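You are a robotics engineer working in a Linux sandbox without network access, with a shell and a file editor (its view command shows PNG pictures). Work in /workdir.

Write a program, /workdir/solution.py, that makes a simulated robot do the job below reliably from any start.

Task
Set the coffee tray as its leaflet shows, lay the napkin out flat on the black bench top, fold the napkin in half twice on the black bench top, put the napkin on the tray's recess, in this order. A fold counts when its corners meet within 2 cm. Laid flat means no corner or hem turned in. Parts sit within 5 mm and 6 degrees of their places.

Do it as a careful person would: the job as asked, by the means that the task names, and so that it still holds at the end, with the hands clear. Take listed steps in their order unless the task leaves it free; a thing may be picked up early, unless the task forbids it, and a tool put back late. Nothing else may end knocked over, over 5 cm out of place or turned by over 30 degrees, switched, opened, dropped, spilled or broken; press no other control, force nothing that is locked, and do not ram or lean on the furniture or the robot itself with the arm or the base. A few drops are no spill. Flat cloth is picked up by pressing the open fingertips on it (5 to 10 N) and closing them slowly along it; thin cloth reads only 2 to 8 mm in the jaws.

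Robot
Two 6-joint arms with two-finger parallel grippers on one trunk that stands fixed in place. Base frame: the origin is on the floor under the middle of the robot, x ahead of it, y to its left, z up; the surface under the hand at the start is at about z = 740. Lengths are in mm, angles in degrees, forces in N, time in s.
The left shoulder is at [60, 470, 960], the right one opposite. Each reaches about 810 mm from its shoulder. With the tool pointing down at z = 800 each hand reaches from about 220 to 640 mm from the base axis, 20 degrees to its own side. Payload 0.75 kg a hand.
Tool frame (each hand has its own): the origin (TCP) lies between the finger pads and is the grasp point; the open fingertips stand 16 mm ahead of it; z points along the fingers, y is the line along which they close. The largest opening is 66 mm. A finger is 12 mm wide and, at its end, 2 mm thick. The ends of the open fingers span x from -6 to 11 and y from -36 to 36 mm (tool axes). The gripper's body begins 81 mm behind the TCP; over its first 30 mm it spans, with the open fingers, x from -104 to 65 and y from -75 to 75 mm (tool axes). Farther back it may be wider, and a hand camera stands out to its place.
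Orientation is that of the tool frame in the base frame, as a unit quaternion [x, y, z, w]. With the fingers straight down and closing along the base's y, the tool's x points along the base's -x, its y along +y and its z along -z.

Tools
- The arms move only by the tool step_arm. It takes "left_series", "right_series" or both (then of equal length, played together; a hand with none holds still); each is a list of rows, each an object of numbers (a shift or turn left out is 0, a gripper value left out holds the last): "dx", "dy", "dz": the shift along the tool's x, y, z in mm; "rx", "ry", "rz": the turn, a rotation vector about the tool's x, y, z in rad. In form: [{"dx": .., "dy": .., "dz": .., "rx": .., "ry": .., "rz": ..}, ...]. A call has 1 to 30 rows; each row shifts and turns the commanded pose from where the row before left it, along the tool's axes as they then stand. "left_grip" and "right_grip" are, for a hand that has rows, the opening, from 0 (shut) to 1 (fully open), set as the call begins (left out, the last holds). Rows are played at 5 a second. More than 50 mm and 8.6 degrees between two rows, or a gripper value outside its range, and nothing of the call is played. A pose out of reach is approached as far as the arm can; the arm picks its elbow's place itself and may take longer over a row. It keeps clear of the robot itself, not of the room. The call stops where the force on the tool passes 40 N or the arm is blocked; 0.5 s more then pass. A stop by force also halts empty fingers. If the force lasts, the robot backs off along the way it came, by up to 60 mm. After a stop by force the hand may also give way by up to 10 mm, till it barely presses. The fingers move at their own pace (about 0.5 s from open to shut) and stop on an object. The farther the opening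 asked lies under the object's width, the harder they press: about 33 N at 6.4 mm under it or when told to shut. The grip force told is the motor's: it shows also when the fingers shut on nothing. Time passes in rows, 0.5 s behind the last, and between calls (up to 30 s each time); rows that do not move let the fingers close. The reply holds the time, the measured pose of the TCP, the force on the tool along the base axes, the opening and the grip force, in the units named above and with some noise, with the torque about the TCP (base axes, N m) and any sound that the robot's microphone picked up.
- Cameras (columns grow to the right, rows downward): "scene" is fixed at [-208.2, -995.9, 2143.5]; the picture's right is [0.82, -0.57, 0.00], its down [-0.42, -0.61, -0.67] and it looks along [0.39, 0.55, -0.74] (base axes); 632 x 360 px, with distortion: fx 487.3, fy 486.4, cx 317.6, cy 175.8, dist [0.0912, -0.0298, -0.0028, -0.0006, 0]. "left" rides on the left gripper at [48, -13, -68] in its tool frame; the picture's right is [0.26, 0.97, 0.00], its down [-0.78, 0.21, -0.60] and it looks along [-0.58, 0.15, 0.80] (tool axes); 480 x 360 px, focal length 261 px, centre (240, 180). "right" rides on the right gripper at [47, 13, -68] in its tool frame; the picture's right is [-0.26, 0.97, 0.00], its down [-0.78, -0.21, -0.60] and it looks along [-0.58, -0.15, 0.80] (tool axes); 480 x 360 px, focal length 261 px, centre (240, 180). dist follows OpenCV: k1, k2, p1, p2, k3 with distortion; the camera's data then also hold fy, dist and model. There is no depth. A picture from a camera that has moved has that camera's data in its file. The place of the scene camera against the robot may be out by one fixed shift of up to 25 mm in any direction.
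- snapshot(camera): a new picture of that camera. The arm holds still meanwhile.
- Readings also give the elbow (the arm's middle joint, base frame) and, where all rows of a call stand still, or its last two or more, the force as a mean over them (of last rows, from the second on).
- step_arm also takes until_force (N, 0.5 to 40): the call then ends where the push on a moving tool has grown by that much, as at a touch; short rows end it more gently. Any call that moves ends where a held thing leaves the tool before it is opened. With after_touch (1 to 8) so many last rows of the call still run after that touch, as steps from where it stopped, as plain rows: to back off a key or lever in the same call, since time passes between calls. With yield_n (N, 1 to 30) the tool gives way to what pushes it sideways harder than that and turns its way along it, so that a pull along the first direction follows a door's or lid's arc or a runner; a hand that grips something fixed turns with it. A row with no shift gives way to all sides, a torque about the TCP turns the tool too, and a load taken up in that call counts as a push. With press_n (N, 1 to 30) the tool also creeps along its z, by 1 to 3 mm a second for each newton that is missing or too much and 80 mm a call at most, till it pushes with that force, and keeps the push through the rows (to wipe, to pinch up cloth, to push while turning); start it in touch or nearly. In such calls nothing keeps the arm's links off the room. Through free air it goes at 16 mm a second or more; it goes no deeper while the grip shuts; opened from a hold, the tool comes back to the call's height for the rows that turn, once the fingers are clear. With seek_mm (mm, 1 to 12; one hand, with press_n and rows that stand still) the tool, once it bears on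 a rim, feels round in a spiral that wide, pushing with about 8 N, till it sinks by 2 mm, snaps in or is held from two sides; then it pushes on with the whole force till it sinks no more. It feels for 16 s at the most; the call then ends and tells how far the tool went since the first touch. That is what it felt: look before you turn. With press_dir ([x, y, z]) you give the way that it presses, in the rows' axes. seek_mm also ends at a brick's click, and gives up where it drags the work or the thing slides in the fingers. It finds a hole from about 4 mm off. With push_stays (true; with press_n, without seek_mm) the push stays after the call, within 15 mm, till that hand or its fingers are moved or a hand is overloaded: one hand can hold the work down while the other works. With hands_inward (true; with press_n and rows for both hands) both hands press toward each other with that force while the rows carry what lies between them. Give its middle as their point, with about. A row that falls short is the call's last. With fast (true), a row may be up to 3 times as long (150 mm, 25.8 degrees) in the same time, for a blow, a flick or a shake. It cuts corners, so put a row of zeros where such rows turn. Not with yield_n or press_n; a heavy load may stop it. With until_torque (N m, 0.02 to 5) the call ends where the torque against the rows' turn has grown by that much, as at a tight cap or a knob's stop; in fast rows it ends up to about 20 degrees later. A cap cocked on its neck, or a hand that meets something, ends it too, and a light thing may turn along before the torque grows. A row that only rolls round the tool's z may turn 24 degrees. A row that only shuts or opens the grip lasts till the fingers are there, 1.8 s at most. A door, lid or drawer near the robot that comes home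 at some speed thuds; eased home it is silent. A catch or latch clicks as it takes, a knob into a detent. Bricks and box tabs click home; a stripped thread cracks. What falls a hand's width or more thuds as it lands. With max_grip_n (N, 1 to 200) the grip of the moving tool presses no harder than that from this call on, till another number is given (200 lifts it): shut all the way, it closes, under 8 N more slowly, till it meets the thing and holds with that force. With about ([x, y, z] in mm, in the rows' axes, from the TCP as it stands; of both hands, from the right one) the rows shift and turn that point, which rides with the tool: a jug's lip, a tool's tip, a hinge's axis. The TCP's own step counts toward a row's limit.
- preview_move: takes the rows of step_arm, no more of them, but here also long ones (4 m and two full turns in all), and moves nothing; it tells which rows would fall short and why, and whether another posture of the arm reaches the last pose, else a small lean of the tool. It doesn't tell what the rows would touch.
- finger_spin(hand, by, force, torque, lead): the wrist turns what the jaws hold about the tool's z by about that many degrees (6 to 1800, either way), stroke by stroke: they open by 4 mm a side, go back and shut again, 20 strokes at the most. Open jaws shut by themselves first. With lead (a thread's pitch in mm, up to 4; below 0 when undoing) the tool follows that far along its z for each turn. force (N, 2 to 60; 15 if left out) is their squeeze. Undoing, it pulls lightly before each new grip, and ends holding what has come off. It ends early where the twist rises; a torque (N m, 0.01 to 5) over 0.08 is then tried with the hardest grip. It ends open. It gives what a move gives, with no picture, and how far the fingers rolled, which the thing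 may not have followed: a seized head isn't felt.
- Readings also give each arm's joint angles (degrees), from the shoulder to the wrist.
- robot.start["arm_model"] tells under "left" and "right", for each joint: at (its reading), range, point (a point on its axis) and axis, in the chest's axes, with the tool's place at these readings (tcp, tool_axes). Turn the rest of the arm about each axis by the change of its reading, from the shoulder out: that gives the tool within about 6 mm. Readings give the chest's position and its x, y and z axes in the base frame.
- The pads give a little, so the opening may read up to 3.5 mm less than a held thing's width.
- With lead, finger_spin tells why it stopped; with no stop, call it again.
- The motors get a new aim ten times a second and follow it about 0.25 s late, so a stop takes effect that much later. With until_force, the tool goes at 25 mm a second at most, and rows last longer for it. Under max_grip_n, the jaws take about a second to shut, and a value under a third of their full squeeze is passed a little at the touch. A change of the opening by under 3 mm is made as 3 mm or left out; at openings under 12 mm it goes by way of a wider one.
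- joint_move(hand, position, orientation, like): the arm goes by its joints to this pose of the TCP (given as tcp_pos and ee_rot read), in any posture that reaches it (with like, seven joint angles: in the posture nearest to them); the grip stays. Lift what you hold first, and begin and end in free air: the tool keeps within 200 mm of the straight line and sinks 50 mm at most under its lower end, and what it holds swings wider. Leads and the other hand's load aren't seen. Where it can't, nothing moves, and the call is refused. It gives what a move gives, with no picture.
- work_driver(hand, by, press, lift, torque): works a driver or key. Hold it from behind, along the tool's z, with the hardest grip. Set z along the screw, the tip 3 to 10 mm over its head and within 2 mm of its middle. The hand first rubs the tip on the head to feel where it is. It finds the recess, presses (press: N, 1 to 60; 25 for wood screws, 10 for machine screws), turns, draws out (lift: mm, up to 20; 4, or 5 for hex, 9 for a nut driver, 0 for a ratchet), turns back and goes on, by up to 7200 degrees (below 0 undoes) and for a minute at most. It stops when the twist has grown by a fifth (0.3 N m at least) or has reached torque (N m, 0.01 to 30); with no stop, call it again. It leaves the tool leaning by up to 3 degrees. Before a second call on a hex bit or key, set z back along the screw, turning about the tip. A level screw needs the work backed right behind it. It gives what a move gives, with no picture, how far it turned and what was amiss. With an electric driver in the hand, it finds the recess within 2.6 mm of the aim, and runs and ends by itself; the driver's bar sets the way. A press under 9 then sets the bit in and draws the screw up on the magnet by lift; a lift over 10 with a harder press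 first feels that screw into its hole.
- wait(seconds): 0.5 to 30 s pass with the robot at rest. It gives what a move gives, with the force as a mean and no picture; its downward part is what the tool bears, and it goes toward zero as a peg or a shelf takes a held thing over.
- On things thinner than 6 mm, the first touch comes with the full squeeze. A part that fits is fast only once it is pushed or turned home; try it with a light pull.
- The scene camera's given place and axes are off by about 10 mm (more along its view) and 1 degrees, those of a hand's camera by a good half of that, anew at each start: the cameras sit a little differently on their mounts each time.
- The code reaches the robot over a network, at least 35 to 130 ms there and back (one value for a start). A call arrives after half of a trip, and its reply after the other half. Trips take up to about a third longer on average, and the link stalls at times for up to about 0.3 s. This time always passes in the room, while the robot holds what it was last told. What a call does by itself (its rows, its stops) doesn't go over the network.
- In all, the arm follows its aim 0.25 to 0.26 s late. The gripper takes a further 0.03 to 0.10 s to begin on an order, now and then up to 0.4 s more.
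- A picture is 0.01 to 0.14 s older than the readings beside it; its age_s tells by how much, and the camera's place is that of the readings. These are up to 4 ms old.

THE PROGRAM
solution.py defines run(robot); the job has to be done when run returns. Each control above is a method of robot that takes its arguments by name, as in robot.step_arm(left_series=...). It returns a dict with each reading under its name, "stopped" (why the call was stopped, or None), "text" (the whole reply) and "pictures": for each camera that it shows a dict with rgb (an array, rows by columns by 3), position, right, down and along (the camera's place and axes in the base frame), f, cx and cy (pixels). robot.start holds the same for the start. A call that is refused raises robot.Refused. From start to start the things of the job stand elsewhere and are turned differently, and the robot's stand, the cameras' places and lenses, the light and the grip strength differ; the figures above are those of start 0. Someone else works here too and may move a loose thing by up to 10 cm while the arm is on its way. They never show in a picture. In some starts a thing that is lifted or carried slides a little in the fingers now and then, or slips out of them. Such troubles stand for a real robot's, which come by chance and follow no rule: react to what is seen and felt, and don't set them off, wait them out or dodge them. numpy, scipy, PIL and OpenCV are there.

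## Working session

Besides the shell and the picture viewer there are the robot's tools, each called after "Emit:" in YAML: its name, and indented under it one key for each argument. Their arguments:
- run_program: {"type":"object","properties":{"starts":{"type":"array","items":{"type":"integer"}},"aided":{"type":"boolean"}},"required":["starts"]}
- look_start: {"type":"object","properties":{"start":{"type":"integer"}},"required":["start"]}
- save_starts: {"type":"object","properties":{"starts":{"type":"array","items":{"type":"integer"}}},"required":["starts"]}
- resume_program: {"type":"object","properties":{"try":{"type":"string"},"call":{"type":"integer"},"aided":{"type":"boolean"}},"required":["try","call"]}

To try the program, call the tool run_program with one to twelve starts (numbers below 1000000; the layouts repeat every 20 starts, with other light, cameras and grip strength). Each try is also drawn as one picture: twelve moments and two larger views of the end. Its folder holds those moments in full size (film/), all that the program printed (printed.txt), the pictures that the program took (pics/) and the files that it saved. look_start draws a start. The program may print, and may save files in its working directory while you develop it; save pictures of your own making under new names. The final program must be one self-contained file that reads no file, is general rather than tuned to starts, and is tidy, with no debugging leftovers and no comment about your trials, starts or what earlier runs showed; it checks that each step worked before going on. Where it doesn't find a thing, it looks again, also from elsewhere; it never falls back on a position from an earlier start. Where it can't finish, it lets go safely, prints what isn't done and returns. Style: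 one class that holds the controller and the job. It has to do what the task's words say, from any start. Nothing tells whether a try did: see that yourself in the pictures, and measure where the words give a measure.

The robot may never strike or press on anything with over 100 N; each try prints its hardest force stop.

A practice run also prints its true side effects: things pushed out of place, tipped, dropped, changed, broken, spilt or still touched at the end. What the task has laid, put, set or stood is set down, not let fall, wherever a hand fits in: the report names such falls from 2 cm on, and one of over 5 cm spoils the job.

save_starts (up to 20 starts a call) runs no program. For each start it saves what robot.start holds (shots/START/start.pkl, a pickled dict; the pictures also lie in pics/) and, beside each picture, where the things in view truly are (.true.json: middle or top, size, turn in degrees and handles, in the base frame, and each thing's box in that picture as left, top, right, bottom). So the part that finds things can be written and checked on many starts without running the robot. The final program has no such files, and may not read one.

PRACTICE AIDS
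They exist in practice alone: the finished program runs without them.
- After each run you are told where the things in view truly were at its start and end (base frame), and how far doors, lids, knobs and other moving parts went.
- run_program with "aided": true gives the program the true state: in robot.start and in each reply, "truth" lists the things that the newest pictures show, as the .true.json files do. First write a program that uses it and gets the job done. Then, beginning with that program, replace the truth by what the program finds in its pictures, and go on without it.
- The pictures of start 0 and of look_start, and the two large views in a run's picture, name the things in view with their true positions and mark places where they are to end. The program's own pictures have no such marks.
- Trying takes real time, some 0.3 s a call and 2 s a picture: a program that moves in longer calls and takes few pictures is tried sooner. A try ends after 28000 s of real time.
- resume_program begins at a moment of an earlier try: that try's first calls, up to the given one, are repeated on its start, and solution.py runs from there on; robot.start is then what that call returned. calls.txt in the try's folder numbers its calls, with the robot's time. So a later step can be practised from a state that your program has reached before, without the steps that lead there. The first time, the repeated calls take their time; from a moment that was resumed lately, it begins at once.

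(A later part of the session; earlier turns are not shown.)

```bash
cd /workdir; cat src/20_camera.py src/40_room.py src/50_napkin.py src/60_cloth.py
```

```text
    # ---------------------------------------------------------------- pictures

    @staticmethod
    def given_pose(picture):
        axes = np.stack([picture["right"], picture["down"], picture["along"]], 1)
        return np.array(picture["position"], float), Rotation.from_matrix(axes).as_matrix()

    def make_view(self, camera, picture):
        eye, axes = self.given_pose(picture)
        rgb = cv2.GaussianBlur(np.asarray(picture["rgb"], np.float32), (0, 0), 0.7)
        view = Record(camera=camera, rgb=rgb, eye=eye, axes=axes, dist=picture.get("dist"),
                      focal=np.array([picture["f"], picture.get("fy", picture["f"])]),
                      centre=np.array([picture["cx"], picture["cy"]]) - 0.5,
                      free=np.ones(rgb.shape[:2], np.float32))
        if camera in SIDE:
            tool = axes @ self.mount[camera][1].T
            view.q, view.gap = self.inverse(camera, eye - tool @ self.mount[camera][0], tool), self.gap[camera]
            self.place_view(view)
        return view

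    def snap(self, camera):
        return self.make_view(camera, self.robot.snapshot(camera=camera)["pictures"][camera])

    def camera_pose(self, hand, q, errors):
        position, axes = self.true_pose(hand, q, errors)
        eye, eye_axes = self.camera_on_tool(hand, errors)
        return position + axes @ eye, axes @ eye_axes

    def place_view(self, view):
        """Brings a hand camera's pose, and the mask of what its fingers leave free, up to the calibration."""
        view.tool = self.true_pose(view.camera, view.q)
        view.eye, view.axes = self.camera_pose(view.camera, view.q, self.estimate[ERRORS[view.camera]])
        view.free = np.ones(view.rgb.shape[:2], np.float32)
        for piece in self.finger_pieces(view.gap):
            self.blank(view, view.free, view.tool[0] + piece @ view.tool[1].T)

    @staticmethod
    def project(view, points, pose=None):
        """Pixels of points; those behind the camera land far outside the picture."""
        eye, axes = pose or (view.eye, view.axes)
        local = (points - eye) @ axes
        xy = local[..., :2] / np.maximum(local[..., 2:], 1e-3)
        if view.dist is not None:
            k1, k2, p1, p2, k3 = view.dist
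            x, y = xy[..., 0], xy[..., 1]
            r2 = np.minimum(x * x + y * y, 1.0)
            radial = 1 + r2 * (k1 + r2 * (k2 + r2 * k3))
            xy = np.stack([x * radial + 2 * p1 * x * y + p2 * (r2 + 2 * x * x),
                           y * radial + 2 * p2 * x * y + p1 * (r2 + 2 * y * y)], -1)
        return xy * view.focal + view.centre

    def blank(self, view, mask, points, grow=3):
        """Clears the convex outline of these points in a mask."""
        points = points[(points - view.eye) @ view.axes[:, 2] > 4]
        if len(points) > 2:
            hull = cv2.convexHull(np.clip(self.project(view, points), -5000, 5000).round().astype(np.int32))
            cv2.fillConvexPoly(mask, hull, 0)
            if grow:
                cv2.polylines(mask, [hull], True, 0, 2 * grow)

    def from_above(self, view, image, grid, outside=0.0):
        """An image resampled at a grid of points in the room."""
        return sample(image, self.project(view, grid), outside)

    @staticmethod
    def level_grid(low, high, z, pitch):
        """Points of a level rectangle; the first index runs along x, the second along y."""
        x, y = np.meshgrid(np.arange(low[0], high[0], pitch), np.arange(low[1], high[1], pitch), indexing="ij")
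        return np.stack([x, y, np.full(x.shape, z)], -1)

    def across(self, view, points, tangents, outward, pose):
        """Pixels of points on an edge, and the edge's outward normals in the picture."""
        pixels = self.project(view, points, pose)
        along = unit(self.project(view, points + 0.1 * tangents, pose) - pixels)
        normals = along[:, ::-1] * [-1, 1]
        side = np.sum((self.project(view, points + 0.1 * outward, pose) - pixels) * normals, 1)
        return pixels, normals * np.where(side < 0, -1, 1)[:, None]

    @staticmethod
    def profiles(image, free, pixels, normals, reach):
        """Slopes of an image per pixel along lines across an edge, the offsets, and where they are seen."""
        offsets = np.arange(-np.ceil(reach) - 1, np.ceil(reach) + 1.1, 0.5)
        lines = pixels[:, None] + offsets[:, None] * normals[:, None]
        return np.gradient(sample(image, lines), 0.5, axis=1), offsets, sample(free, lines) > 0.99

    @staticmethod
    def peaks(response, offsets, seen, least):
        """Offset of the strongest response on each line, and whether it is a clear one."""
        response = np.where(ndimage.minimum_filter1d(seen, 3, axis=1, mode="constant"), response, -np.inf)
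        best = np.clip(response.argmax(1), 1, len(offsets) - 2)
        a, b, c = (np.maximum(response[np.arange(len(best)), best + k], -1e3) for k in (-1, 0, 1))
        found = (b > least) & (a > -1e3) & (c > -1e3) & seen[:, len(offsets) // 2]
        return offsets[best] + 0.5 * np.clip(0.5 * (a - c) / np.minimum(a - 2 * b + c, -1e-6), -0.5, 0.5), found

    def aim(self, hand, target, distance, axes):
        """Tool position at which the hand's camera looks at a target from this distance."""
        eye, eye_axes = self.camera_on_tool(hand)
        return target - axes @ (eye + distance * eye_axes[:, 2])

    def look_down(self, hand, target, distance, heading=None, least_tilt=-24):
        """Takes a picture of a place from as steeply above it as the arm allows, with a heading near the given one."""
        outward = bearing(target - self.shoulder(hand))
        aside = 0.0 if heading is None else wrap(heading - outward)
        for share, tilt in itertools.product((1.0, 0.7, 0.4, 0.0), range(least_tilt, 45, 4)):
            axes = tool_axes(outward + share * aside, tilt)
            position = self.aim(hand, target, distance, axes)
            position[2] = max(position[2], BENCH_Z + 125)
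            if self.reaches(hand, position, axes, 5) and min(self.clearance(position, axes, OPENING),
                                                             self.room_beside(hand, position, axes)) > 25:
                self.swing_to(hand, position, axes, gap=OPENING, rest=3)
                self.heading[hand] = outward + share * aside
                return self.snap(hand)
        return self.look_down(hand, target + 0.1 * at_height([400.0, 0.0] - target[:2], 0), distance + 15, heading, least_tilt)

    # ---------------------------------------------------------------- keeping clear

    @staticmethod
    def skin(corners, pitch):
        """Points on the faces of a six-sided piece, given by its corners in the order of `box_corners`."""
        cube = corners.reshape(2, 2, 2, 3)
        counts = [int(length(np.diff(cube, axis=k)).max() / pitch) + 2 for k in range(3)]
        shares = np.stack(np.meshgrid(*[np.linspace(0, 1, n) for n in counts], indexing="ij"), -1).reshape(-1, 3)
        shares = shares[np.any((shares == 0) | (shares == 1), 1)]
        a, b, c = (np.stack([1 - share, share], 1) for share in shares.T)
        return np.einsum("ni,nj,nk,ijkl->nl", a, b, c, cube)

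    def gripper_skin(self, gap):
        """Points on the gripper's surface in the tool frame: those of the fingers, and those of the body."""
        key = round(gap)
        if key not in self.skins:
            self.skins[key] = (np.vstack([self.skin(piece, 7.0) for piece in self.finger_pieces(key)]),
                               np.vstack([self.skin(box_corners(*box), 14.0) for box in BODY_BOXES]))
        return self.skins[key]

    def room_around(self, points, spared=(), tray=True):
        """Least distance of these points from the fixtures, the tray and all parts but the spared ones."""
        if not self.estimate[TRAY_POSE].any():
            return np.inf
        u, v, z = self.to_tray(points, self.bench).T
        room = min((WALL_U - u).min(), np.maximum(v - CLUTTER_V, z - CLUTTER_Z).min(),
                   *(np.maximum(0.89 * (foot - u) + 0.45 * (z - BENCH_Z), side * (end - v)).min() for foot, end, side in LEAFLETS))
        if tray:
            local = self.to_tray(points)
            rim = np.where(local[:, 0] > PLATE_U + 3, PLATE_Z, RIM_Z)
            room = min(room, np.maximum((np.abs(local[:, :2]) - TRAY_HALF).max(1), z - rim).min())
        for name, part in self.parts.items():
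            if name not in spared:
                room = min(room, self.distance_to(self.posts(part), points))
        return room

    def clearance(self, position, axes, gap, spared=(), over_tray=False):
        """Room around the gripper; its fingers may come near the spared parts, the bench and, if so told, the tray."""
        fingers, body = (position + points @ axes.T for points in self.gripper_skin(gap))
        return min(self.room_around(fingers, spared, not over_tray), self.room_around(body), body[:, 2].min() - BENCH_Z)

    def room_beside(self, hand, position, axes):
        """Distance of a gripper at this pose from the other gripper, its wrist included."""
        other = OTHER[hand]
        there, there_axes = self.pose(other)
        if length(position - 120 * axes[:, 2] - there + 120 * there_axes[:, 2]) > 380:
            return np.inf
        points = (position + np.vstack(self.gripper_skin(OPENING)) @ axes.T - there) @ there_axes
        boxes = [(piece.min(0), piece.max(0)) for piece in self.finger_pieces(self.gap[other])] + list(BODY_BOXES)
        return min(length(np.maximum(np.maximum(low - points, points - high), 0)).min() for low, high in boxes)

    @staticmethod
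    def posts(part):
        """Upright cylinders that hold a part, each as x, y, radius and top."""
        spec = PARTS[part.name]
        posts = [[*part.foot[:2], spec.radius, part.foot[2] + spec.height]]
        if spec.lug and part.yaw is None:
            posts[0][2] = sum(spec.lug)
        elif spec.lug:
            posts.append([*(part.foot + spec.lug[0] * direction(part.yaw))[:2], spec.lug[1], posts[0][3]])
        return np.array(posts)

    @staticmethod
    def distance_to(posts, points):
        return min(np.maximum(np.hypot(points[:, 0] - x, points[:, 1] - y) - radius, points[:, 2] - top).min()
                   for x, y, radius, top in posts)

    def part_hull(self, part):
        """Points around a part."""
        ring = direction(np.arange(0, 360, 30))
        return np.vstack([[x, y, z] + 1.04 * radius * ring for x, y, radius, top in self.posts(part)
                          for z in (part.foot[2], top)])

    # ---------------------------------------------------------------- seeing the napkin

    def on_bench(self, u, v, height=0.0):
        """A point over the bench, counted from the near right corner of its free part."""
        return self.on_tray([BENCH_FREE[0, 0] + u, BENCH_FREE[0, 1] + v, BENCH_Z + height], self.bench)

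    def napkin_view(self, view):
        """Takes the other hand and all that stands on the tray out of a picture's mask."""
        view.free = self.tray_free(view)
        other = OTHER[view.camera]
        position, axes = self.pose(other)
        for piece in self.finger_pieces(self.gap[other]) + [box_corners(*box) for box in BODY_BOXES]:
            self.blank(view, view.free, position + piece @ axes.T)
        return view

    def hanging_end(self, views, hold):
        """Where to clamp the lowest end of the napkin that hangs from `hold`, carved out of its silhouettes."""
        level = self.level_grid(hold[:2] - 110, hold[:2] + 110, 0.0, 3.0).reshape(-1, 3)
        heights = np.arange(hold[2] - 420, hold[2] - 150, 3.0)
        points = level + heights[:, None, None] * UP
        inside = np.ones(points.shape[:2], bool)
        for view in views:
            tint = np.log((view.rgb[..., 0] + 8) / (view.rgb[..., 1] + 8))
            self.blank(view, view.free, self.on_tray(box_corners([*-TRAY_HALF, BENCH_Z], [*TRAY_HALF, RIM_Z])))
            bench = np.clip(np.percentile(tint[view.free > 0], 25), -0.15, 0.1)
            cloth = cv2.dilate(((tint - bench > 0.25) * view.free).astype(np.float32), np.ones((3, 3)))
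            inside &= self.from_above(view, cloth, points) > 0.5
            cv2.imwrite("air_%03d_%d.png" % (self.robot.n, view is not views[0]), view.rgb[..., ::-1] * (0.6 + cloth[..., None])) #DEV
        filled = np.flatnonzero(ndimage.minimum_filter1d(inside.sum(1), 12, origin=-6) > 0)
        return points[filled[0] + 8][inside[filled[0] + 8]].mean(0) if len(filled) and filled[0] + 8 < len(heights) else None

    def napkin_outline(self, views, reach_over=90.0, pitch=1.0):
        """Where the napkin covers the bench: its outline, running anticlockwise, and which of it is in sight."""
        grid = self.on_tray(self.level_grid(BENCH_FREE[0] - [40, reach_over], BENCH_FREE[1] + [0, 40], BENCH_Z + 1, pitch), self.bench)
        orange = np.full(grid.shape[:2], np.inf)
        self.mosaic = np.zeros(grid.shape) #DEV
        for view in views:
            beside = np.ones_like(view.free)
            self.blank(view, beside, self.on_tray(box_corners([*-TRAY_HALF, BENCH_Z], [*TRAY_HALF, RIM_Z])))
            seen, beside = (self.from_above(view, mask, grid) > 0.99 for mask in (view.free, beside))
            tint = self.from_above(view, np.log((view.rgb[..., 0] + 8) / (view.rgb[..., 1] + 8)), grid)
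            if (seen & beside).any():
                bench = np.clip(np.percentile(tint[seen & beside], 15) + 0.02, -0.15, 0.1) + 0.28 * ~beside
                self.mosaic = np.where((seen & (tint - bench < orange + 0.1))[..., None], self.from_above(view, view.rgb, grid), self.mosaic) #DEV
                orange = np.where(seen, np.minimum(orange, tint - bench), orange)
        seen = np.isfinite(orange)
        cloth = ndimage.binary_opening(seen & (orange > 0.22), iterations=1)
        contours = cv2.findContours(cloth.astype(np.uint8), cv2.RETR_EXTERNAL, cv2.CHAIN_APPROX_NONE)[0]
        contour = max(contours, key=cv2.contourArea, default=None)
        self.picture = np.dstack([cloth, seen, np.clip(np.where(seen, orange, 0), 0, 1)]) * 255.0, grid #DEV
        if contour is None or cv2.contourArea(contour) * pitch ** 2 < 300:
            return None
        columns, rows = contour[:, 0].T
        points = ndimage.gaussian_filter1d(grid[rows, columns], 1.5, axis=0, mode="wrap")
        sighted = ndimage.binary_erosion(seen, iterations=3)[rows, columns]
        run = np.r_[0.0, np.cumsum(length(np.roll(points, -1, 0) - points))]
        even = np.arange(0, run[-1], 1.0)
        points = np.stack([np.interp(even, run[:-1], column) for column in points.T], 1)
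        sighted = np.interp(even, run[:-1], sighted) > 0.99
        area = np.cross(points, np.roll(points, -1, 0))[:, 2].sum() / 2
        order = slice(None, None, 1 if area > 0 else -1)
        return Record(points=points[order], sighted=sighted[order], area=abs(area))

    @staticmethod
    def napkin_corners(outline, reach=45):
        """The outline's corners, each with its tip, angle, inward direction and the straight runs beside it."""
        points, count = outline.points, len(outline.points)
        before, after = (unit(np.roll(points, k, 0) - points) for k in (20, -20))
        bend = np.degrees(np.arctan2(np.cross(after, before)[:, 2], np.sum(before * after, 1))) % 360
        corners = []
        for index in np.flatnonzero((bend == ndimage.minimum_filter1d(bend, 31, mode="wrap")) & (bend < 140)):
            if not outline.sighted[(index + np.arange(-25, 26)) % count].all():
                continue
            sides, runs = [], []
            for way in (1, -1):
                side = points[(index + way * np.arange(5, min(300, count // 2))) % count]
                near = side[:reach - 5]
                along = np.linalg.svd(near - near.mean(0), full_matrices=False)[2][0]
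                along *= np.sign(along @ (near[-1] - near[0]))
                astray = length(np.cross(side - near.mean(0), along)) > 4.0 + 0.07 * np.arange(len(side))
                sides.append((near.mean(0), along))
                runs.append(5 + int(astray.argmax() if astray.any() else len(side)))
            (a, along_a), (b, along_b) = sides
            angle = np.degrees(np.arccos(np.clip(along_a @ along_b, -1, 1)))
            meet = a + along_a * np.cross(b - a, along_b)[2] / max(np.cross(along_a, along_b)[2], 0.1)
            tip = meet if length(meet - points[index]) < 6 else points[index]
            corners.append(Record(tip=at_height(tip, BENCH_Z), angle=angle, inward=unit(along_a + along_b), runs=runs,
                                  sides=(along_a, along_b), blunt=length(meet - points[index]), index=index))
        return corners

    # ---------------------------------------------------------------- handling cloth

    def tip(self, hand):
        position, axes = self.pose(hand)
        return position + axes @ TIP

    def leaning(self, hand, tip, heading):
        """Tool pose with the fingertips at or near `tip`, leaning no more than the arm's reach asks for."""
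        outward = bearing(tip - self.shoulder(hand))
        roll = np.clip(outward - heading, -162, 162)
        for short in np.arange(0.0, 300.0, 5.0):
            near = tip - short * direction(outward)
            for lean in sorted(np.arange(-40.0, 95.0), key=abs) if short == 0 else np.arange(20.0, 95.0, 3.0):
                axes = tool_axes(outward, lean) @ turn("z", roll)
                q = self.joints_for(hand, near - axes @ TIP, axes)
                if q[1] < JOINT_HIGH[1] - 3 and 32 < q[2] < 150 and 16 < q[4] < 112:
                    if lean < 20 or self.clearance(near - axes @ TIP, axes, 0) > 10:
                        return near - axes @ TIP, axes
                    break
        return tip - axes @ TIP, axes

    def steady(self, paths):
        """Smooths joint paths over a hanging cloth's period, so that they do not set it swinging."""
        weights = np.convolve(np.full(5, 0.2), np.full(4, 0.25))
        padded = {hand: np.array([self.joints(hand)] * 7 + path + path[-1:] * 7) for hand, path in paths.items()}
        return {hand: list(np.stack([np.convolve(q, weights, "valid") for q in path.T], 1)) for hand, path in padded.items()}

    def carry(self, ways, step=26.0, **options):
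        """Leads one hand or both along waypoints, each a point and the bearing in which the held cloth leaves it."""
        marks = {}
        for hand, way in ways.items():
            rows = [np.r_[self.tip(hand), self.heading[hand]]]
            for point, inward in way:
                heading = rows[-1][3] + wrap(inward + self.twist[hand] - rows[-1][3])
                roll = heading - bearing(point - self.shoulder(hand))
                rows.append(np.r_[point, heading - 360 * np.sign(roll) * (abs(roll) > 205)])
            marks[hand] = np.array(rows)
        moves = np.array([np.diff(m, axis=0) for m in marks.values()])
        counts = np.maximum(length(moves[..., :3]) / step, np.abs(moves[..., 3]) / 7.0).max(0)
        times = np.concatenate([k + np.arange(1, n + 1) / n for k, n in enumerate(np.ceil(counts + 1e-6))])
        paths = {}
        for hand, m in marks.items():
            samples = np.stack([np.interp(times, np.arange(len(m)), column) for column in m.T], 1)
            first = self.pose(hand)[1]
            rest = spin_vector(self.leaning(hand, m[0, :3], m[0, 3])[1].T @ first)
            paths[hand] = []
            for t, row in zip(times, samples):
                position, axes = self.leaning(hand, row[:3], row[3])
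                tip, axes = position + axes @ TIP, axes @ spin(rest * max(0.0, 1 - t))
                paths[hand].append(self.joints_for(hand, tip - axes @ TIP, axes))
            self.heading[hand] = m[-1, 3]
        return self.follow(self.steady(paths), **options)

    def lead(self, ways, step=20.0, **options):
        """Leads one hand or both in step through waypoints, each given as (fingertips' place, tool orientation)."""
        paths, now = {hand: [] for hand in ways}, {hand: (self.tip(hand), self.pose(hand)[1]) for hand in ways}
        for marks in zip(*ways.values()):
            moves = {hand: (tip - now[hand][0], spin_vector(axes @ now[hand][1].T)) for hand, (tip, axes) in zip(ways, marks)}
            count = int(max(max(length(shift) / step, length(rotation) / 5) for shift, rotation in moves.values())) + 1
            for (hand, (shift, rotation)), k in itertools.product(moves.items(), np.arange(1, count + 1) / count):
                axes = spin(k * rotation) @ now[hand][1]
                paths[hand].append(self.joints_for(hand, now[hand][0] + k * shift - axes @ TIP, axes))
            now = dict(zip(ways, marks))
        return self.follow(self.steady(paths), **options)

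    def pinch_pose(self, hand, point, line):
        """Heading and tool orientation, with level jaws, that reach a point on the bench; nearly along `line`."""
        outward = bearing(point - self.shoulder(hand))
        best = None
        for change in sorted(range(-90, 91, 6), key=abs):
            way = outward + wrap(line + change - outward, 180)
            for tilt in sorted(range(-45, 46, 3), key=abs):
                axes = tool_axes(way, tilt)
                if all(self.reaches(hand, point + [0, 0, z] - axes @ TIP, axes, 3) for z in (0, 30)):
                    cost = abs(tilt) + 0.5 * abs(change)
                    if best is not None and cost >= best[0]:
                        break
                    if self.clearance(point - axes @ TIP, axes, 46) > 5 and self.room_beside(hand, point - axes @ TIP, axes) > 25:
                        best = cost, way, axes
        return best and best[1:]

    def hover(self, hand, point, axes, gap, height=12.0):
        """Brings the fingertips down to just over a point on the bench."""
        at = point - axes @ TIP
        if length((self.tip(hand) - point)[:2]) > 60 or length(spin_vector(self.pose(hand)[1].T @ axes)) > 25:
            self.swing_to(hand, at + 50 * UP - 30 * axes[:, 2], axes, gap=gap)
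        self.line_to(hand, at + (height + 14) * UP, axes, gap=gap)
        self.line_to(hand, at + (height + 1) * UP, axes, step=8, rest=2)
        self.settle(hand, at + height * UP, axes, TIP, within=(2.0, max(1.0, height / 3), 1.0), tries=4)

    def touch_down(self, hand, point, axes, gap, force):
        """Presses the fingertips on a point of the cloth."""
        self.hover(hand, point, axes, gap)
        self.line_to(hand, point + 3 * UP - axes @ TIP, axes, step=5)
        return self.bear_down(hand, force, point[2] + 2)

    def slide(self, hand, shift, force=0.0, step=10.0, **options):
        """Moves the fingertips level by `shift`, bearing down with the given force."""
        start = self.pose(hand)
        path = self.straight(hand, start, (start[0] + shift, start[1]), step)
        return self.follow({hand: [q + self.give(hand, q, -force * UP) for q in path]}, **options)

    def pinch(self, hand, point, inward, gap=36.0, press=6.0):
        """Presses the open fingertips on the cloth and closes them slowly; tells whether they hold it.

        The pleat that they raise runs along the bearing `inward`.
        """
        pose = self.pinch_pose(hand, point, inward)
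        if pose is None:
            return False
        self.heading[hand], axes = pose
        self.twist[hand] = wrap(pose[0] - inward)
        self.touch_down(hand, point, axes, gap, press)
        say = lambda tag: self.log(tag, hand, self.gap[hand], self.tip(hand) - point, self.reply[hand + "_ft_force"], round(inward), round(self.heading[hand]), round(np.degrees(np.arccos(-axes[2, 2])))) #DEV
        say("press") #DEV
        self.set_gap(hand, 0, max_grip_n=7)
        self.set_gap(hand, 0, max_grip_n=200)
        say("firm") #DEV
        return self.holds_cloth(hand)

    def holds_cloth(self, hand):
        return 0.7 < self.gap[hand] < 15

    def let_go(self, hand, gap=36.0):
        """Opens the fingers and draws them off the cloth."""
        self.set_gap(hand, gap)
        position, axes = self.pose(hand)
        self.line_to(hand, position + [0, 0, 50] - 30 * axes[:, 2])
```

```bash
cd /workdir; cat src/65_spread.py src/80_dev.py exp/common.py exp/flat4.py; cat dev/go.sh dev/st.py
```

```text
    # ---------------------------------------------------------------- spreading the napkin

    def survey_napkin(self):
        """The napkin's outline, seen from high above by the left hand."""
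        middle, ways = (self.on_bench(215, 190), (-50, 25)) if self.gap["right"] > 20 else (self.on_bench(270, 240), (-20, 40))
        ways = sorted(ways, key=lambda way: abs(wrap(way - self.heading.get("left", 0))))
        outline = self.napkin_outline([self.napkin_view(self.look_down("left", middle, 470, way)) for way in ways])
        self.draw("survey", outline, self.napkin_corners(outline) if outline else []); self.tell("survey %.2f" % (outline.area / NAPKIN ** 2 if outline else 0)) #DEV
        if outline is None:
            raise self.Trouble("the napkin is not on the bench")
        return outline

    def outline_near(self, hand, place, distance=270.0):
        """The part of the napkin's outline that a hand sees from near a place."""
        target = place - 20 * unit(at_height(place - self.shoulder(hand), 0))
        outline = self.napkin_outline([self.napkin_view(self.look_down(hand, target, distance))])
        self.draw("near" + hand[0], outline, self.napkin_corners(outline) if outline else [], [place]); self.tell("near", self.on_bench(0, 0)) #DEV
        return outline

    @staticmethod
    def corner_flaw(corner):
        """How unlike a true, flat corner of the napkin a corner of its outline is."""
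        return min(abs(corner.angle - 89) + 3 * corner.blunt + 0.4 * max(0, 90 - min(corner.runs)), 70)

    @staticmethod
    def hold_point(corner, deeper=0.0):
        """Where both fingers land on the cloth at a corner."""
        return corner.tip + (np.clip(28 / np.tan(np.radians(corner.angle / 2)), 28, 36) + deeper) * corner.inward

    def within_reach(self, hand, corner, askew=90.0):
        pose = self.pinch_pose(hand, self.hold_point(corner), bearing(corner.inward))
        return pose is not None and abs(wrap(pose[0] - bearing(corner.inward), 180)) <= askew

    def take_corner(self, hand, place, within=25.0, cost=None):
        """Looks at a place from near by, and pinches the napkin at the corner that lies there."""
        for attempt in range(3):
            outline = self.outline_near(hand, place, 270 + 30 * attempt)
            corners = [c for c in self.napkin_corners(outline) if length(c.tip - place) < within] if outline else []
            corners = [c for c in corners if self.within_reach(hand, c)]
            if corners:
                corner = min(corners, key=cost or (lambda c: length(c.tip - place)))
                self.log("corner", hand, (corner.tip - self.on_bench(0, 0))[:2].round(), round(corner.angle), corner.runs, round(self.corner_flaw(corner))) #DEV
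                if self.pinch(hand, self.hold_point(corner, 4.0 * attempt), bearing(corner.inward), 36 + 4 * attempt, 6 + attempt):
                    return True
                self.let_go(hand)
        return False

    def hem_holds(self, outline):
        """Places on the napkin's hems a little beside its corners, the likeliest first: cost, point, inward bearing."""
        holds = []
        for corner, k in itertools.product(self.napkin_corners(outline), (0, 1)):
            beside = np.clip(corner.runs[k] - 15, 55, 88)
            inward = np.cross(UP, corner.sides[k]) * (1 - 2 * k)
            edge = outline.points[(corner.index + (1 - 2 * k) * int(beside)) % len(outline.points)]
            point = at_height(edge, BENCH_Z) + 15 * inward
            if self.pinch_pose("left", point, bearing(inward)):
                holds.append((self.corner_flaw(corner) + (88 - beside) - 6 * k, point, bearing(inward)))
        return sorted(holds, key=lambda hold: hold[0])

    def take_beside_corner(self, outline):
        """Pinches a single layer of the hem with the left hand, so that the napkin will hang askew."""
        for attempt in range(4):
            holds = self.hem_holds(outline)
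            if not holds:
                return False
            cost, point, inward = holds[min(attempt, len(holds) - 1)]
            self.log("hem", round(cost), (point - self.on_bench(0, 0))[:2].round()) #DEV
            if self.pinch("left", point, inward) and (self.gap["left"] < 2.8 or attempt == 3):
                return True
            self.let_go("left")
            outline = self.survey_napkin()
        return False

    def take_lowest(self):
        """Lets the napkin hang from the left hand, and clamps its lowest corner with the right one."""
        start, top = self.tip("left"), np.array([380.0, 90.0, BENCH_Z + 490])
        inward, facing = self.heading["left"] - self.twist["left"], -75.0
        self.carry({"left": [(start + 70 * UP, inward), (at_height(start, top[2] - 60), facing), (top, facing)]}, rest=2)
        for attempt in range(3):
            if not self.holds_cloth("left"):
                return False
            views = [self.look_down("right", top - 330 * UP, 310, way, 16) for way in (100, 50)]
            point = self.hanging_end([self.napkin_view(view) for view in views], self.tip("left"))
            self.tell("hang", self.tip("left")); self.log("lowest", point is not None and (point - self.tip("left")).round()) #DEV
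            if point is None:
                continue
            self.heading["right"], self.twist["right"] = bearing(point - self.shoulder("right")), 0.0
            axes = tool_axes(self.heading["right"], 62.0)
            self.swing_to("right", point - 85 * axes[:, 2], axes, gap=OPENING)
            self.line_to("right", point + 2 * axes[:, 2], axes, step=18, rest=1)
            self.set_gap("right", 0, max_grip_n=200)
            self.log("clamp", self.gap["right"], (self.pose("right")[0] - point).round()) #DEV
            if self.holds_cloth("right"):
                return True
            self.line_to("right", point - 100 * axes[:, 2], axes, gap=OPENING)
        return False

    def hoist(self, spacing, stroke, splay):
        """Lifts the napkin with both hands and leads them side by side.

        A mark of the stroke holds their middle's place, and the bearing from the right hand to the left.  The cloth
        leaves each hand at the angle `splay` from that line, toward the far side when the hands are abreast.
        """
        left, right = self.tip("left"), self.tip("right")
        first = np.r_[(0.5 * (left + right) - self.on_bench(0, 0))[:2], stroke[0][2], bearing(left - right)]
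        first[3] = stroke[0][3] + wrap(first[3] - stroke[0][3]) * (abs(left[2] - right[2]) < 200)
        marks = list(np.linspace(first, stroke[0], 2 + int(abs(stroke[0][3] - first[3]) / 25))) + list(stroke[1:])
        self.carry({hand: [(self.on_bench(u, v, z) - side * spacing / 2 * direction(line), line + 90 - side * (90 + splay))
                           for u, v, z, line in marks] for hand, side in SIDE.items()}, rest=1)
        return all(map(self.holds_cloth, SIDE))

    def lay_toward(self, spacing=246.0):
        """Lays the napkin down toward the robot, by the two corners that the hands hold."""
        stroke = ((300, 325), (375, 300), (375, 295), (375, 290), (325, 240), (85, 12), (50, 4))
        laid = self.hoist(spacing, [(u, 55 + spacing / 2, z, 90) for u, z in stroke], 45.0)
        self.tell("laid", self.on_bench(0, 0)) #DEV
        return laid

    def lay_away(self, spacing=246.0):
        """Lays the napkin down away from the robot, so that its free hem comes to lie nearest."""
        stroke = ((60, 325), (0, 305), (0, 300), (0, 295), (50, 240), (165, 125), (210, 85))
        self.hoist(spacing, [(u, 55 + spacing / 2, z, 90) for u, z in stroke], -35.0)
        self.let_go("right")
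        self.carry({"left": [(self.on_bench(280, 55 + spacing, 6), 235)]})
        self.let_go("left")

    def offer_corner(self):
        """Lays the napkin, held across its diagonal, so that a hanging corner lands within the right hand's reach."""
        spacing = min(length(self.tip("left") - self.tip("right")) - 15, 335)
        stroke = ((30, 35, 310), (-12, 3, 290), (-12, 3, 220), (40, 44, 215), (130, 115, 125))
        self.hoist(spacing, [(u, v, z, 128) for u, v, z in stroke], 0.0)
        self.tell("offer %d" % spacing, self.on_bench(0, 0)) #DEV
        self.carry({"left": [(self.on_bench(55, 275, 60), 308)], "right": [(self.on_bench(205, 75, 90), 128)]})
        self.let_go("right")
        return self.holds_cloth("left")

    def release(self):
        """Lets go with the right hand, then sets down what the left one holds."""
        if self.gap["right"] < 20:
            self.let_go("right")
        self.park("right")
        if self.gap["left"] < 20:
            if self.tip("left")[2] > BENCH_Z + 25 and self.holds_cloth("left"):
                u, v, _ = self.tip("left") - self.on_bench(0, 0)
                place = self.on_bench(np.clip(u + 30, 120, 300), np.clip(v, 120, 300), 14)
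                self.carry({"left": [(place, self.heading["left"] - self.twist["left"])]})
            self.let_go("left")

    def take_hem(self, outline):
        """Works from any heap to a hold on two neighbouring corners."""
        lowest = lambda corner: corner.tip @ direction(38.0) + self.corner_flaw(corner)
        return (self.take_beside_corner(outline) and self.take_lowest() and self.offer_corner()
                and self.take_corner("right", self.on_bench(45, 50), 100.0, lowest))

    def turn_round(self, outline):
        """From a hold on the near right corner, lays the napkin away by its right hem and takes the two near corners."""
        held = at_height(self.tip("right"), BENCH_Z)
        corners = [c for c in self.napkin_corners(outline) if 200 < length(c.tip - held) < 310 and self.corner_flaw(c) < 45]
        if not corners or not self.take_corner("left", min(corners, key=lambda c: bearing(c.tip - held)).tip):
            return False
        self.mark("two%d" % self.robot.n) #DEV
        self.lay_away()
        self.park("right")
        corners = self.napkin_corners(self.survey_napkin())
        self.park("left")
        for hand, spot in (("right", self.on_bench(0, 20)), ("left", self.on_bench(0, 340))):
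            corner = min(corners, key=lambda c: length(c.tip - spot) + self.corner_flaw(c), default=None)
            if corner is None or not self.take_corner(hand, corner.tip):
                return False
        return True

    def square_of(self, outline):
        """The outline's outermost points along the diagonals of its square, from the near right one anticlockwise."""
        box = cv2.minAreaRect(outline.points[:, :2].astype(np.float32))
        ways = direction(wrap(box[2], 90) + np.array([225.0, 315.0, 45.0, 135.0]))
        return at_height_all(outline.points[(outline.points @ ways.T).argmax(0)], BENCH_Z)

    def drag(self, point, shift, skim=0.0):
        """Draws the napkin along by the left hand's shut fingertips, which first skim up to `point` over it."""
        way = unit(shift)
        poses = [self.pinch_pose("left", place, bearing(way)) for place in (point - skim * way, point + shift)]
        if None in poses:
            return False
        self.heading["left"], axes = max(poses, key=lambda pose: pose[1][2, 2])
        self.hover("left", point - skim * way, axes, 0, 4.0)
        self.line_to("left", point + 3 * UP - axes @ TIP, axes, step=10, rest=1)
        self.bear_down("left", 4.0, BENCH_Z + 2)
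        self.slide("left", shift, 4.0, rest=1)
        self.line_to("left", self.pose("left")[0] + 45 * UP)
        return True
    def log(self, *a): #DEV
        print("%6.1f #%d" % (self.reply.get("time_s", 0), getattr(self.robot, "n", 0)), *a, file=open("log.txt", "a")) #DEV
    def peek(self, tag, camera="scene"): #DEV
        r = self.robot.snapshot(camera=camera) #DEV
        cv2.imwrite("peek_%03d_%s.png" % (self.robot.n, tag), np.asarray(r["pictures"][camera]["rgb"])[..., ::-1]) #DEV
        for t in r.get("truth") or []: #DEV
            if t["name"] == "napkin": self.log("TRUTH", tag, np.array(t["own_corners"]).astype(int).tolist(), t["lies_open"], t["top_z"]) #DEV
    def mark(self, tag, **extra): #DEV
        save(self, self.robot, tag, **extra) #DEV
    def draw(self, tag, outline, corners=(), marks=()): #DEV
        im, grid = self.picture #DEV
        im = np.where(im[..., 1:2] > 0, self.mosaic[..., ::-1] * 1.3, 0).clip(0, 255).astype(np.uint8).copy() #DEV
        px = lambda p: tuple(int(round(v)) for v in (self.to_tray(p) - self.to_tray(grid[0, 0]))[1::-1]) #DEV
        for p, s in zip(outline.points[::3], outline.sighted[::3]) if outline else (): cv2.circle(im, px(p), 0, (0, 255, 0) if s else (255, 0, 255)) #DEV
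        for k in corners: #DEV
            cv2.line(im, px(k.tip), px(k.tip + 22 * k.inward), (255, 255, 0)) #DEV
            cv2.putText(im, "%d %d/%d" % (k.angle, *k.runs), px(k.tip), 0, 0.45, (255, 255, 255)) #DEV
        for p in marks: cv2.circle(im, px(p), 3, (255, 0, 0), -1) #DEV
        cv2.imwrite("map_%03d_%s.png" % (self.robot.n, tag), im) #DEV
    def truth(self, name="napkin"): #DEV
        return next((t for t in self.reply.get("truth") or [] if name in t["name"]), None) #DEV
    def tell(self, tag, origin=(0, 0, 0)): #DEV
        t = self.truth() #DEV
        if t: self.log("TRUTH", tag, (np.array(t["own_corners"]) - origin).astype(int).tolist(), t["lies_open"], t["top_z"]) #DEV
    def true_part(self, name): #DEV
        LONG = dict(glass='small water glass', dish='brass candle dish', pumpkin='mini pumpkin', pot='red sugar pot', jug='little cream jug', saucer='little saucer', cup='green coffee cup', lid='wooden sugar lid', candle='night light candle') #DEV
        t, tray = self.truth(LONG[name]), self.truth("oak coffee tray") #DEV
        if tray: self.true_tray = tray #DEV
        if not t or not hasattr(self, "true_tray"): return None #DEV
        yaw = t["yaw"] + {"jug": 180, "pumpkin": 90}.get(name, 0) #DEV
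        c = np.array([*t["centre"][:2], t["foot_top_z"][0]]) - (8.5 * direction(yaw) if name == "cup" else 0) #DEV
        ty = wrap(self.true_tray["yaw"], 90) #DEV
        return self.on_tray(self.to_tray(c, [*self.true_tray["centre"][:2], ty])), yaw - ty + self.estimate[36], t["tilt"] #DEV
    def miss_of(self, part): #DEV
        t = self.true_part(part.name) #DEV
        return t and "%s y%s t%d" % ((t[0] - part.foot).round(1), "" if part.yaw is None else round(wrap(t[1] - part.yaw, PARTS[part.name].period)), t[2]) #DEV
    def check_parts(self): #DEV
        for n, p in self.parts.items(): #DEV
            t = self.true_part(n) #DEV
            if t and (length(t[0] - p.foot) > 4.5 or t[2] > 3): self.log("!! OFF", n, self.miss_of(p)) #DEV
class X:
    def __init__(s,J,robot): s.J=J; s.robot=robot; s.ty=round((J.estimate[35]+72)/100)*100-72
    def W(s,p):
        "truth -> calibrated world"
        return s.J.on_tray(np.array(p,float)-[460,s.ty,0])
    def C(s):
        C=s.W(s.J.truth()['own_corners']); C[:,2]=740; return C
    def look(s,tag):
        J=s.J; o=J.survey_napkin(); K=J.napkin_corners(o); J.draw(tag,o,K); J.tell(tag); J.log('area',round(o.area/290**2,3)); return o
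    def spread(s,a,way,roll=0,force=4,h='left'):
        J=s.J; d=direction(way); hd,R=J.pinch_pose(h,a+30*d,way+90 if abs(wrap(way+90-bearing(a-J.shoulder(h))))<90 else way-90); J.heading[h]=hd
        R=spin(roll*np.cross(d,UP))@R
        J.touch_down(h,a,R,4,force); t0=J.tip(h); f0=J.reply[h+'_ft_force']
        J.slide(h,30*d,force,gap=66,rest=2); J.log('spread',hd,t0-a,f0,J.tip(h)-a-30*d,J.reply[h+'_ft_force'])
        J.line_to(h,J.pose(h)[0]+[0,0,50]); J.tell('spread')
    def iron(s,a,way,run,z=3,h='left',gap=0):
        J=s.J; d=direction(way); hd,R=J.pinch_pose(h,a+run*d,way+90 if abs(wrap(way+90-bearing(a-J.shoulder(h))))<90 else way-90); J.heading[h]=hd
        J.hover(h,a,R,gap,z); t0=J.tip(h); J.slide(h,run*d); J.log('iron',hd,t0-a,J.tip(h)-a-run*d,J.reply[h+'_ft_force'])
        J.line_to(h,J.pose(h)[0]+[0,0,50]); J.tell('iron')
    def fold(s,holds,way,landing,trail,half=145,pitch=30,gap=40,press=7):
        J=s.J
        for h,p in holds.items():
            ok=J.pinch(h,p,way if abs(wrap(way-bearing(p-J.shoulder(h))))<90 else way+180,gap,press)
        tips={h:J.tip(h) for h in holds}; R0={h:J.pose(h)[1] for h in holds}; m=at_height(np.mean(list(tips.values()),0),740); t=direction(trail)
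        P=lambda c,z,pi:{h:(at_height(c+tips[h]-m,740+z),spin(pi*np.cross(t,UP))@R0[h]) for h in holds}
        st=[P(m,half+20,0),P(landing+t*(half+45),half+10,0)]
        J.lead({h:[w[h] for w in st] for h in holds},15); J.tell('hang'); J.peek('hang'); J.log(J.gap)
        st=[P(landing+t*(half+10),half-25,pitch/3),P(landing+t*30,10,pitch),P(landing,5,pitch)]
        J.lead({h:[w[h] for w in st] for h in holds},15,rest=2); J.tell('laid')
        for h in holds:
            J.set_gap(h,14); p,R=J.pose(h); J.line_to(h,p-30*R[:,2]+5*UP,step=10); J.line_to(h,p-40*R[:,2]+70*UP)
        J.park('right')
    def anchor(s,h,p,force=10,gap=0):
        J=s.J; hd,R=J.pinch_pose(h,p,bearing(p-J.shoulder(h))); J.heading[h]=hd; J.touch_down(h,p,R,gap,force)
    def wipe(s,a,b,force=4,gap=44,h='left',auto=False,turn_=0):
        J=s.J; way=bearing(b-a)+turn_; way=way if abs(wrap(way-bearing(a-J.shoulder(h))))<90 else way-180
        P=[J.pinch_pose(h,p,way) for p in (a,b)]; hd,R=max([p for p in P if p],key=lambda p:p[1][2,2]); J.heading[h]=hd
        J.touch_down(h,a,R,gap,force); 
        if auto:
            J.slide(h,at_height(b-a,0),0,step=14,press_n=force,press_dir=(-R[2]).tolist()); J.command[h]=J.reading[h]; J.adrift.add(h)
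        else: J.slide(h,at_height(b-a,0),force,step=14)
        J.log('wipe',round(hd),J.tip(h)-b,J.reply[h+'_ft_force'],'anchor',J.tip('right'))
        J.line_to(h,J.pose(h)[0]+[0,0,50]); J.tell('wipe')
    def pair(s,pts,sp,v=175,**k):
        J=s.J
        return J.carry({h:[(J.on_bench(u,v-side*sp/2,z),45.0*side) for u,z in pts] for h,side in SIDE.items()},**k)
    def shake(s,vec,pattern,n):
        J=s.J; kw={}
        for h in SIDE:
            R=J.command[h][1]; d=R.T@np.array(vec,float)
            kw[h+'_series']=[dict(dx=float(d[0]*p),dy=float(d[1]*p),dz=float(d[2]*p)) for p in pattern*n]
        t=J.reply['time_s']; J.note(s.robot.step_arm(fast=True,**kw)); J.log('shake',round(J.reply['time_s']-t,1),J.reply['stopped'],J.gap,[k for k in J.reply if 'reach' in k])
    def lay(s,tag,sp=222):
        s.pair([(200,330),(355,292)],sp); s.pair([(290,255),(45,4),(25,4)],sp); s.J.tell(tag); s.J.peek(tag,'left')
    def plough(s,a,way,run,pull=25,z=3,gap=66,turn_=0,force=4,h='left'):
        "skim from a along way, then press and drag on"
        J=s.J; d=direction(way); w=way+turn_; w=w if abs(wrap(w-bearing(a-J.shoulder(h))))<90 else w+180
        P=[J.pinch_pose(h,p,w) for p in (a,a+(run+pull)*d)]; hd,R=max([p for p in P if p],key=lambda p:p[1][2,2]); J.heading[h]=hd
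        J.hover(h,a,R,gap,z); t0=J.tip(h)-a
        if run: J.line_to(h,a+run*d+z*UP-R@TIP,R,step=10,rest=1)
        t1=J.tip(h)-a-run*d
        if pull: J.bear_down(h,force,742); J.slide(h,pull*d,force,rest=1)
        J.log('plough',round(hd),t0.round(),t1.round(),(J.tip(h)-a-(run+pull)*d).round(),J.truth()['lies_open'],J.truth()['top_z'])
        J.line_to(h,J.pose(h)[0]+[0,0,45])
    def axes_at(s,h,p,heading,least=20,pitch=0):
        J=s.J
        for t in range(least,80,2):
            R=turn('y',-pitch)@tool_axes(heading,t)
            if J.reaches(h,p-R@TIP,R,3): return R
        return None
    def grab(s,h,p,heading,least=20,gap=36,press=6):
        J=s.J; R=s.axes_at(h,p,heading,least); J.heading[h]=heading
        J.touch_down(h,p,R,gap,press); t=J.tip(h)-p
        J.set_gap(h,0,max_grip_n=7); J.set_gap(h,0,max_grip_n=200); J.log('grab',h,round(np.degrees(np.arccos(-R[2,2]))),t.round(1),J.gap[h]); return J.holds_cloth(h)
    def go(s,pts,sp,v=175,least=20,step=20,**k):
        "pts: (u,z[,pitch]); hands keep headings +-90"
        J=s.J; W={h:[] for h in SIDE}
        for u,z,*pi in pts:
            for h,side in SIDE.items():
                p=J.on_bench(u,v-side*sp/2,z)
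                c=[(abs(q-(pi or [0])[0])+np.degrees(np.arccos(-R[2,2])),q,R) for q in range(-30,70,5) for R in [s.axes_at(h,p,90*side,least,q)] if R is not None]
                W[h].append((p,min(c,key=lambda c:c[0]+abs(c[1]-(pi or [0])[0])*.2)[2]))
        return J.lead(W,step,**k)
    def ungrab(s,gap=40,force=3):
        J=s.J
        for h in SIDE:
            if force: J.bear_down(h,force,742)
            J.set_gap(h,gap)
        for h in SIDE:
            p,R=J.pose(h); J.line_to(h,p+25*UP,step=8); J.line_to(h,p+50*UP-30*R[:,2])
    def hem_grab(s,inside,side_in=12,gap=36):
        J=s.J; C=s.C(); o=np.argsort(C[:,0])[:2]; a,b=C[o[np.argsort(C[o,1])]]; d=unit(b-a); n=np.cross(d,UP)
        s.grab('right',a+side_in*d+inside*n,bearing(d),gap=gap); s.grab('left',b-side_in*d+inside*n,bearing(-d),gap=gap)
        s.sp=length(J.tip('left')-J.tip('right')); J.tell('held'); return s.sp
    def tc(s): return s.W(s.J.truth()['own_corners'])
    def uv(s,tag):
        J=s.J; o=J.on_bench(0,0); t=J.truth(); J.log(tag,(s.tc()-o).round().astype(int).tolist(),t['lies_open'],t['top_z']-740,'tips',[(J.tip(h)-o).round().astype(int).tolist() for h in('right','left')],[J.gap[h] for h in('right','left')])
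    def lean_axes(s,h,p,heading):
        J=s.J; pos,R=J.leaning(h,p,heading); return pos+R@TIP,R
    def path(s,pts,heads,step=20,**k):
        "pts: list of {hand: point}"
        return s.J.lead({h:[s.lean_axes(h,p[h],heads[h]) for p in pts] for h in pts[0]},step,**k)
    def two(s,u,z,sp,v=175): return {h:s.J.on_bench(u,v-side*sp/2,z) for h,side in SIDE.items()}
    def mid_grab(s,off=0,side_in=16,gap=36,least=0):
        J=s.J; C=s.C(); o=np.argsort(C[:,1]); a,b=C[o[:2]].mean(0),C[o[2:]].mean(0); d=unit(b-a); n=np.cross(d,UP)
        s.grab('left',b-side_in*d+off*n,bearing(-d),least,gap); s.uv('l')
        C=s.C(); a=C[o[:2]].mean(0); s.grab('right',a+side_in*d+off*n,bearing(d),least,gap); s.uv('held')
        return length(J.tip('left')-J.tip('right'))
    def miss(s,tag):
        C=s.tc(); o=np.argsort(C[:,1]); s.J.log(tag,'MISS',[(C[a]-C[b]).round().tolist() for a,b in((0,3),(1,2))])
    def off(s,gap=14):
        J=s.J
        for h in SIDE:
            if J.gap[h]<12:
                J.set_gap(h,gap); p,A=J.pose(h); J.line_to(h,p-30*A[:,2]+5*UP,step=10); J.line_to(h,p-40*A[:,2]+60*UP)
def begin(robot):
    "calibrated job with virtual parts"
    import os
    robot=Rec(robot)
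    if os.environ.get('DRY'):
        J,_=restore(CoffeeTrayJob,robot,*os.environ['DRY'].split())
    else:
        J=CoffeeTrayJob(robot); J.locate_tray()
        for h in SIDE: J.calibrate_arm(h); J.park(h)
        J.done=list(PARTS); J.parts={n:J.place_of(n) for n in PARTS}; J.mark('cal')
    return J,X(J,robot)
exec(open('/workdir/exp/common.py').read())
def run(robot):
    J,x=begin(robot)
    for k in range(3):
        o=J.survey_napkin(); J.mark('c%d'%k)
        if J.take_hem(o) and J.lay_toward(262):
            J.let_go('left')
            if J.turn_round(J.survey_napkin()): J.lay_toward()
        J.release()
    o=J.survey_napkin(); J.mark('c9')
#!/bin/bash
# go.sh exp/X.py : build and dry-run on a flat napkin
cd /workdir; python3 dev/build.py $1; DRY="048_start7 flat" timeout 500 python3 dev/dry.py 048_start7 158 2>&1 | tail -${2:-4}
"st.py RUN [starts]: compact story"
import sys,glob,re
for d in sorted(glob.glob('/workdir/runs/%s_*'%sys.argv[1]),key=lambda d:int(d.split('start')[1])):
    if sys.argv[2:] and d.split('start')[1] not in sys.argv[2:]: continue
    out='== '+d.split('start')[1]
    for l in open(d+'/log.txt'):
        w=l.split(); 
        if len(w)<3: continue
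        n,k=w[1],w[2]; rest=re.sub(r'\s+',' ',' '.join(w[3:])).replace('[ ','[').replace('.]',']').replace('. ',' ')
        if k=='CHECKPOINT' and re.match(r'c\d',w[3]): out+='\n %s%s'%(w[3],n)
        elif k=='firm': out+=' %s%s'%(w[3][0].upper(),w[4])
        elif k=='clamp': out+=' clamp%s'%w[3]
        elif k=='corner': out+=' (%s f%s)'%(re.search(r'\[(.*?)\]',rest)[1].strip(),w[-1])
        elif k in('hem','lowest'): out+=' %s %s'%(k,rest)
        elif k=='STOPPED': out+=' STOP%s(%s)'%(n,rest[:75])
        elif k=='TRUTH' and w[3] in('laid',): out+=' LAID%s=%s'%(n,w[-2])
        elif k=='TRUTH' and w[3]=='survey': out+=' s%s'%w[4]
        elif k.startswith('!'): out+=' %s %s'%(k,rest)
    print(out)
```

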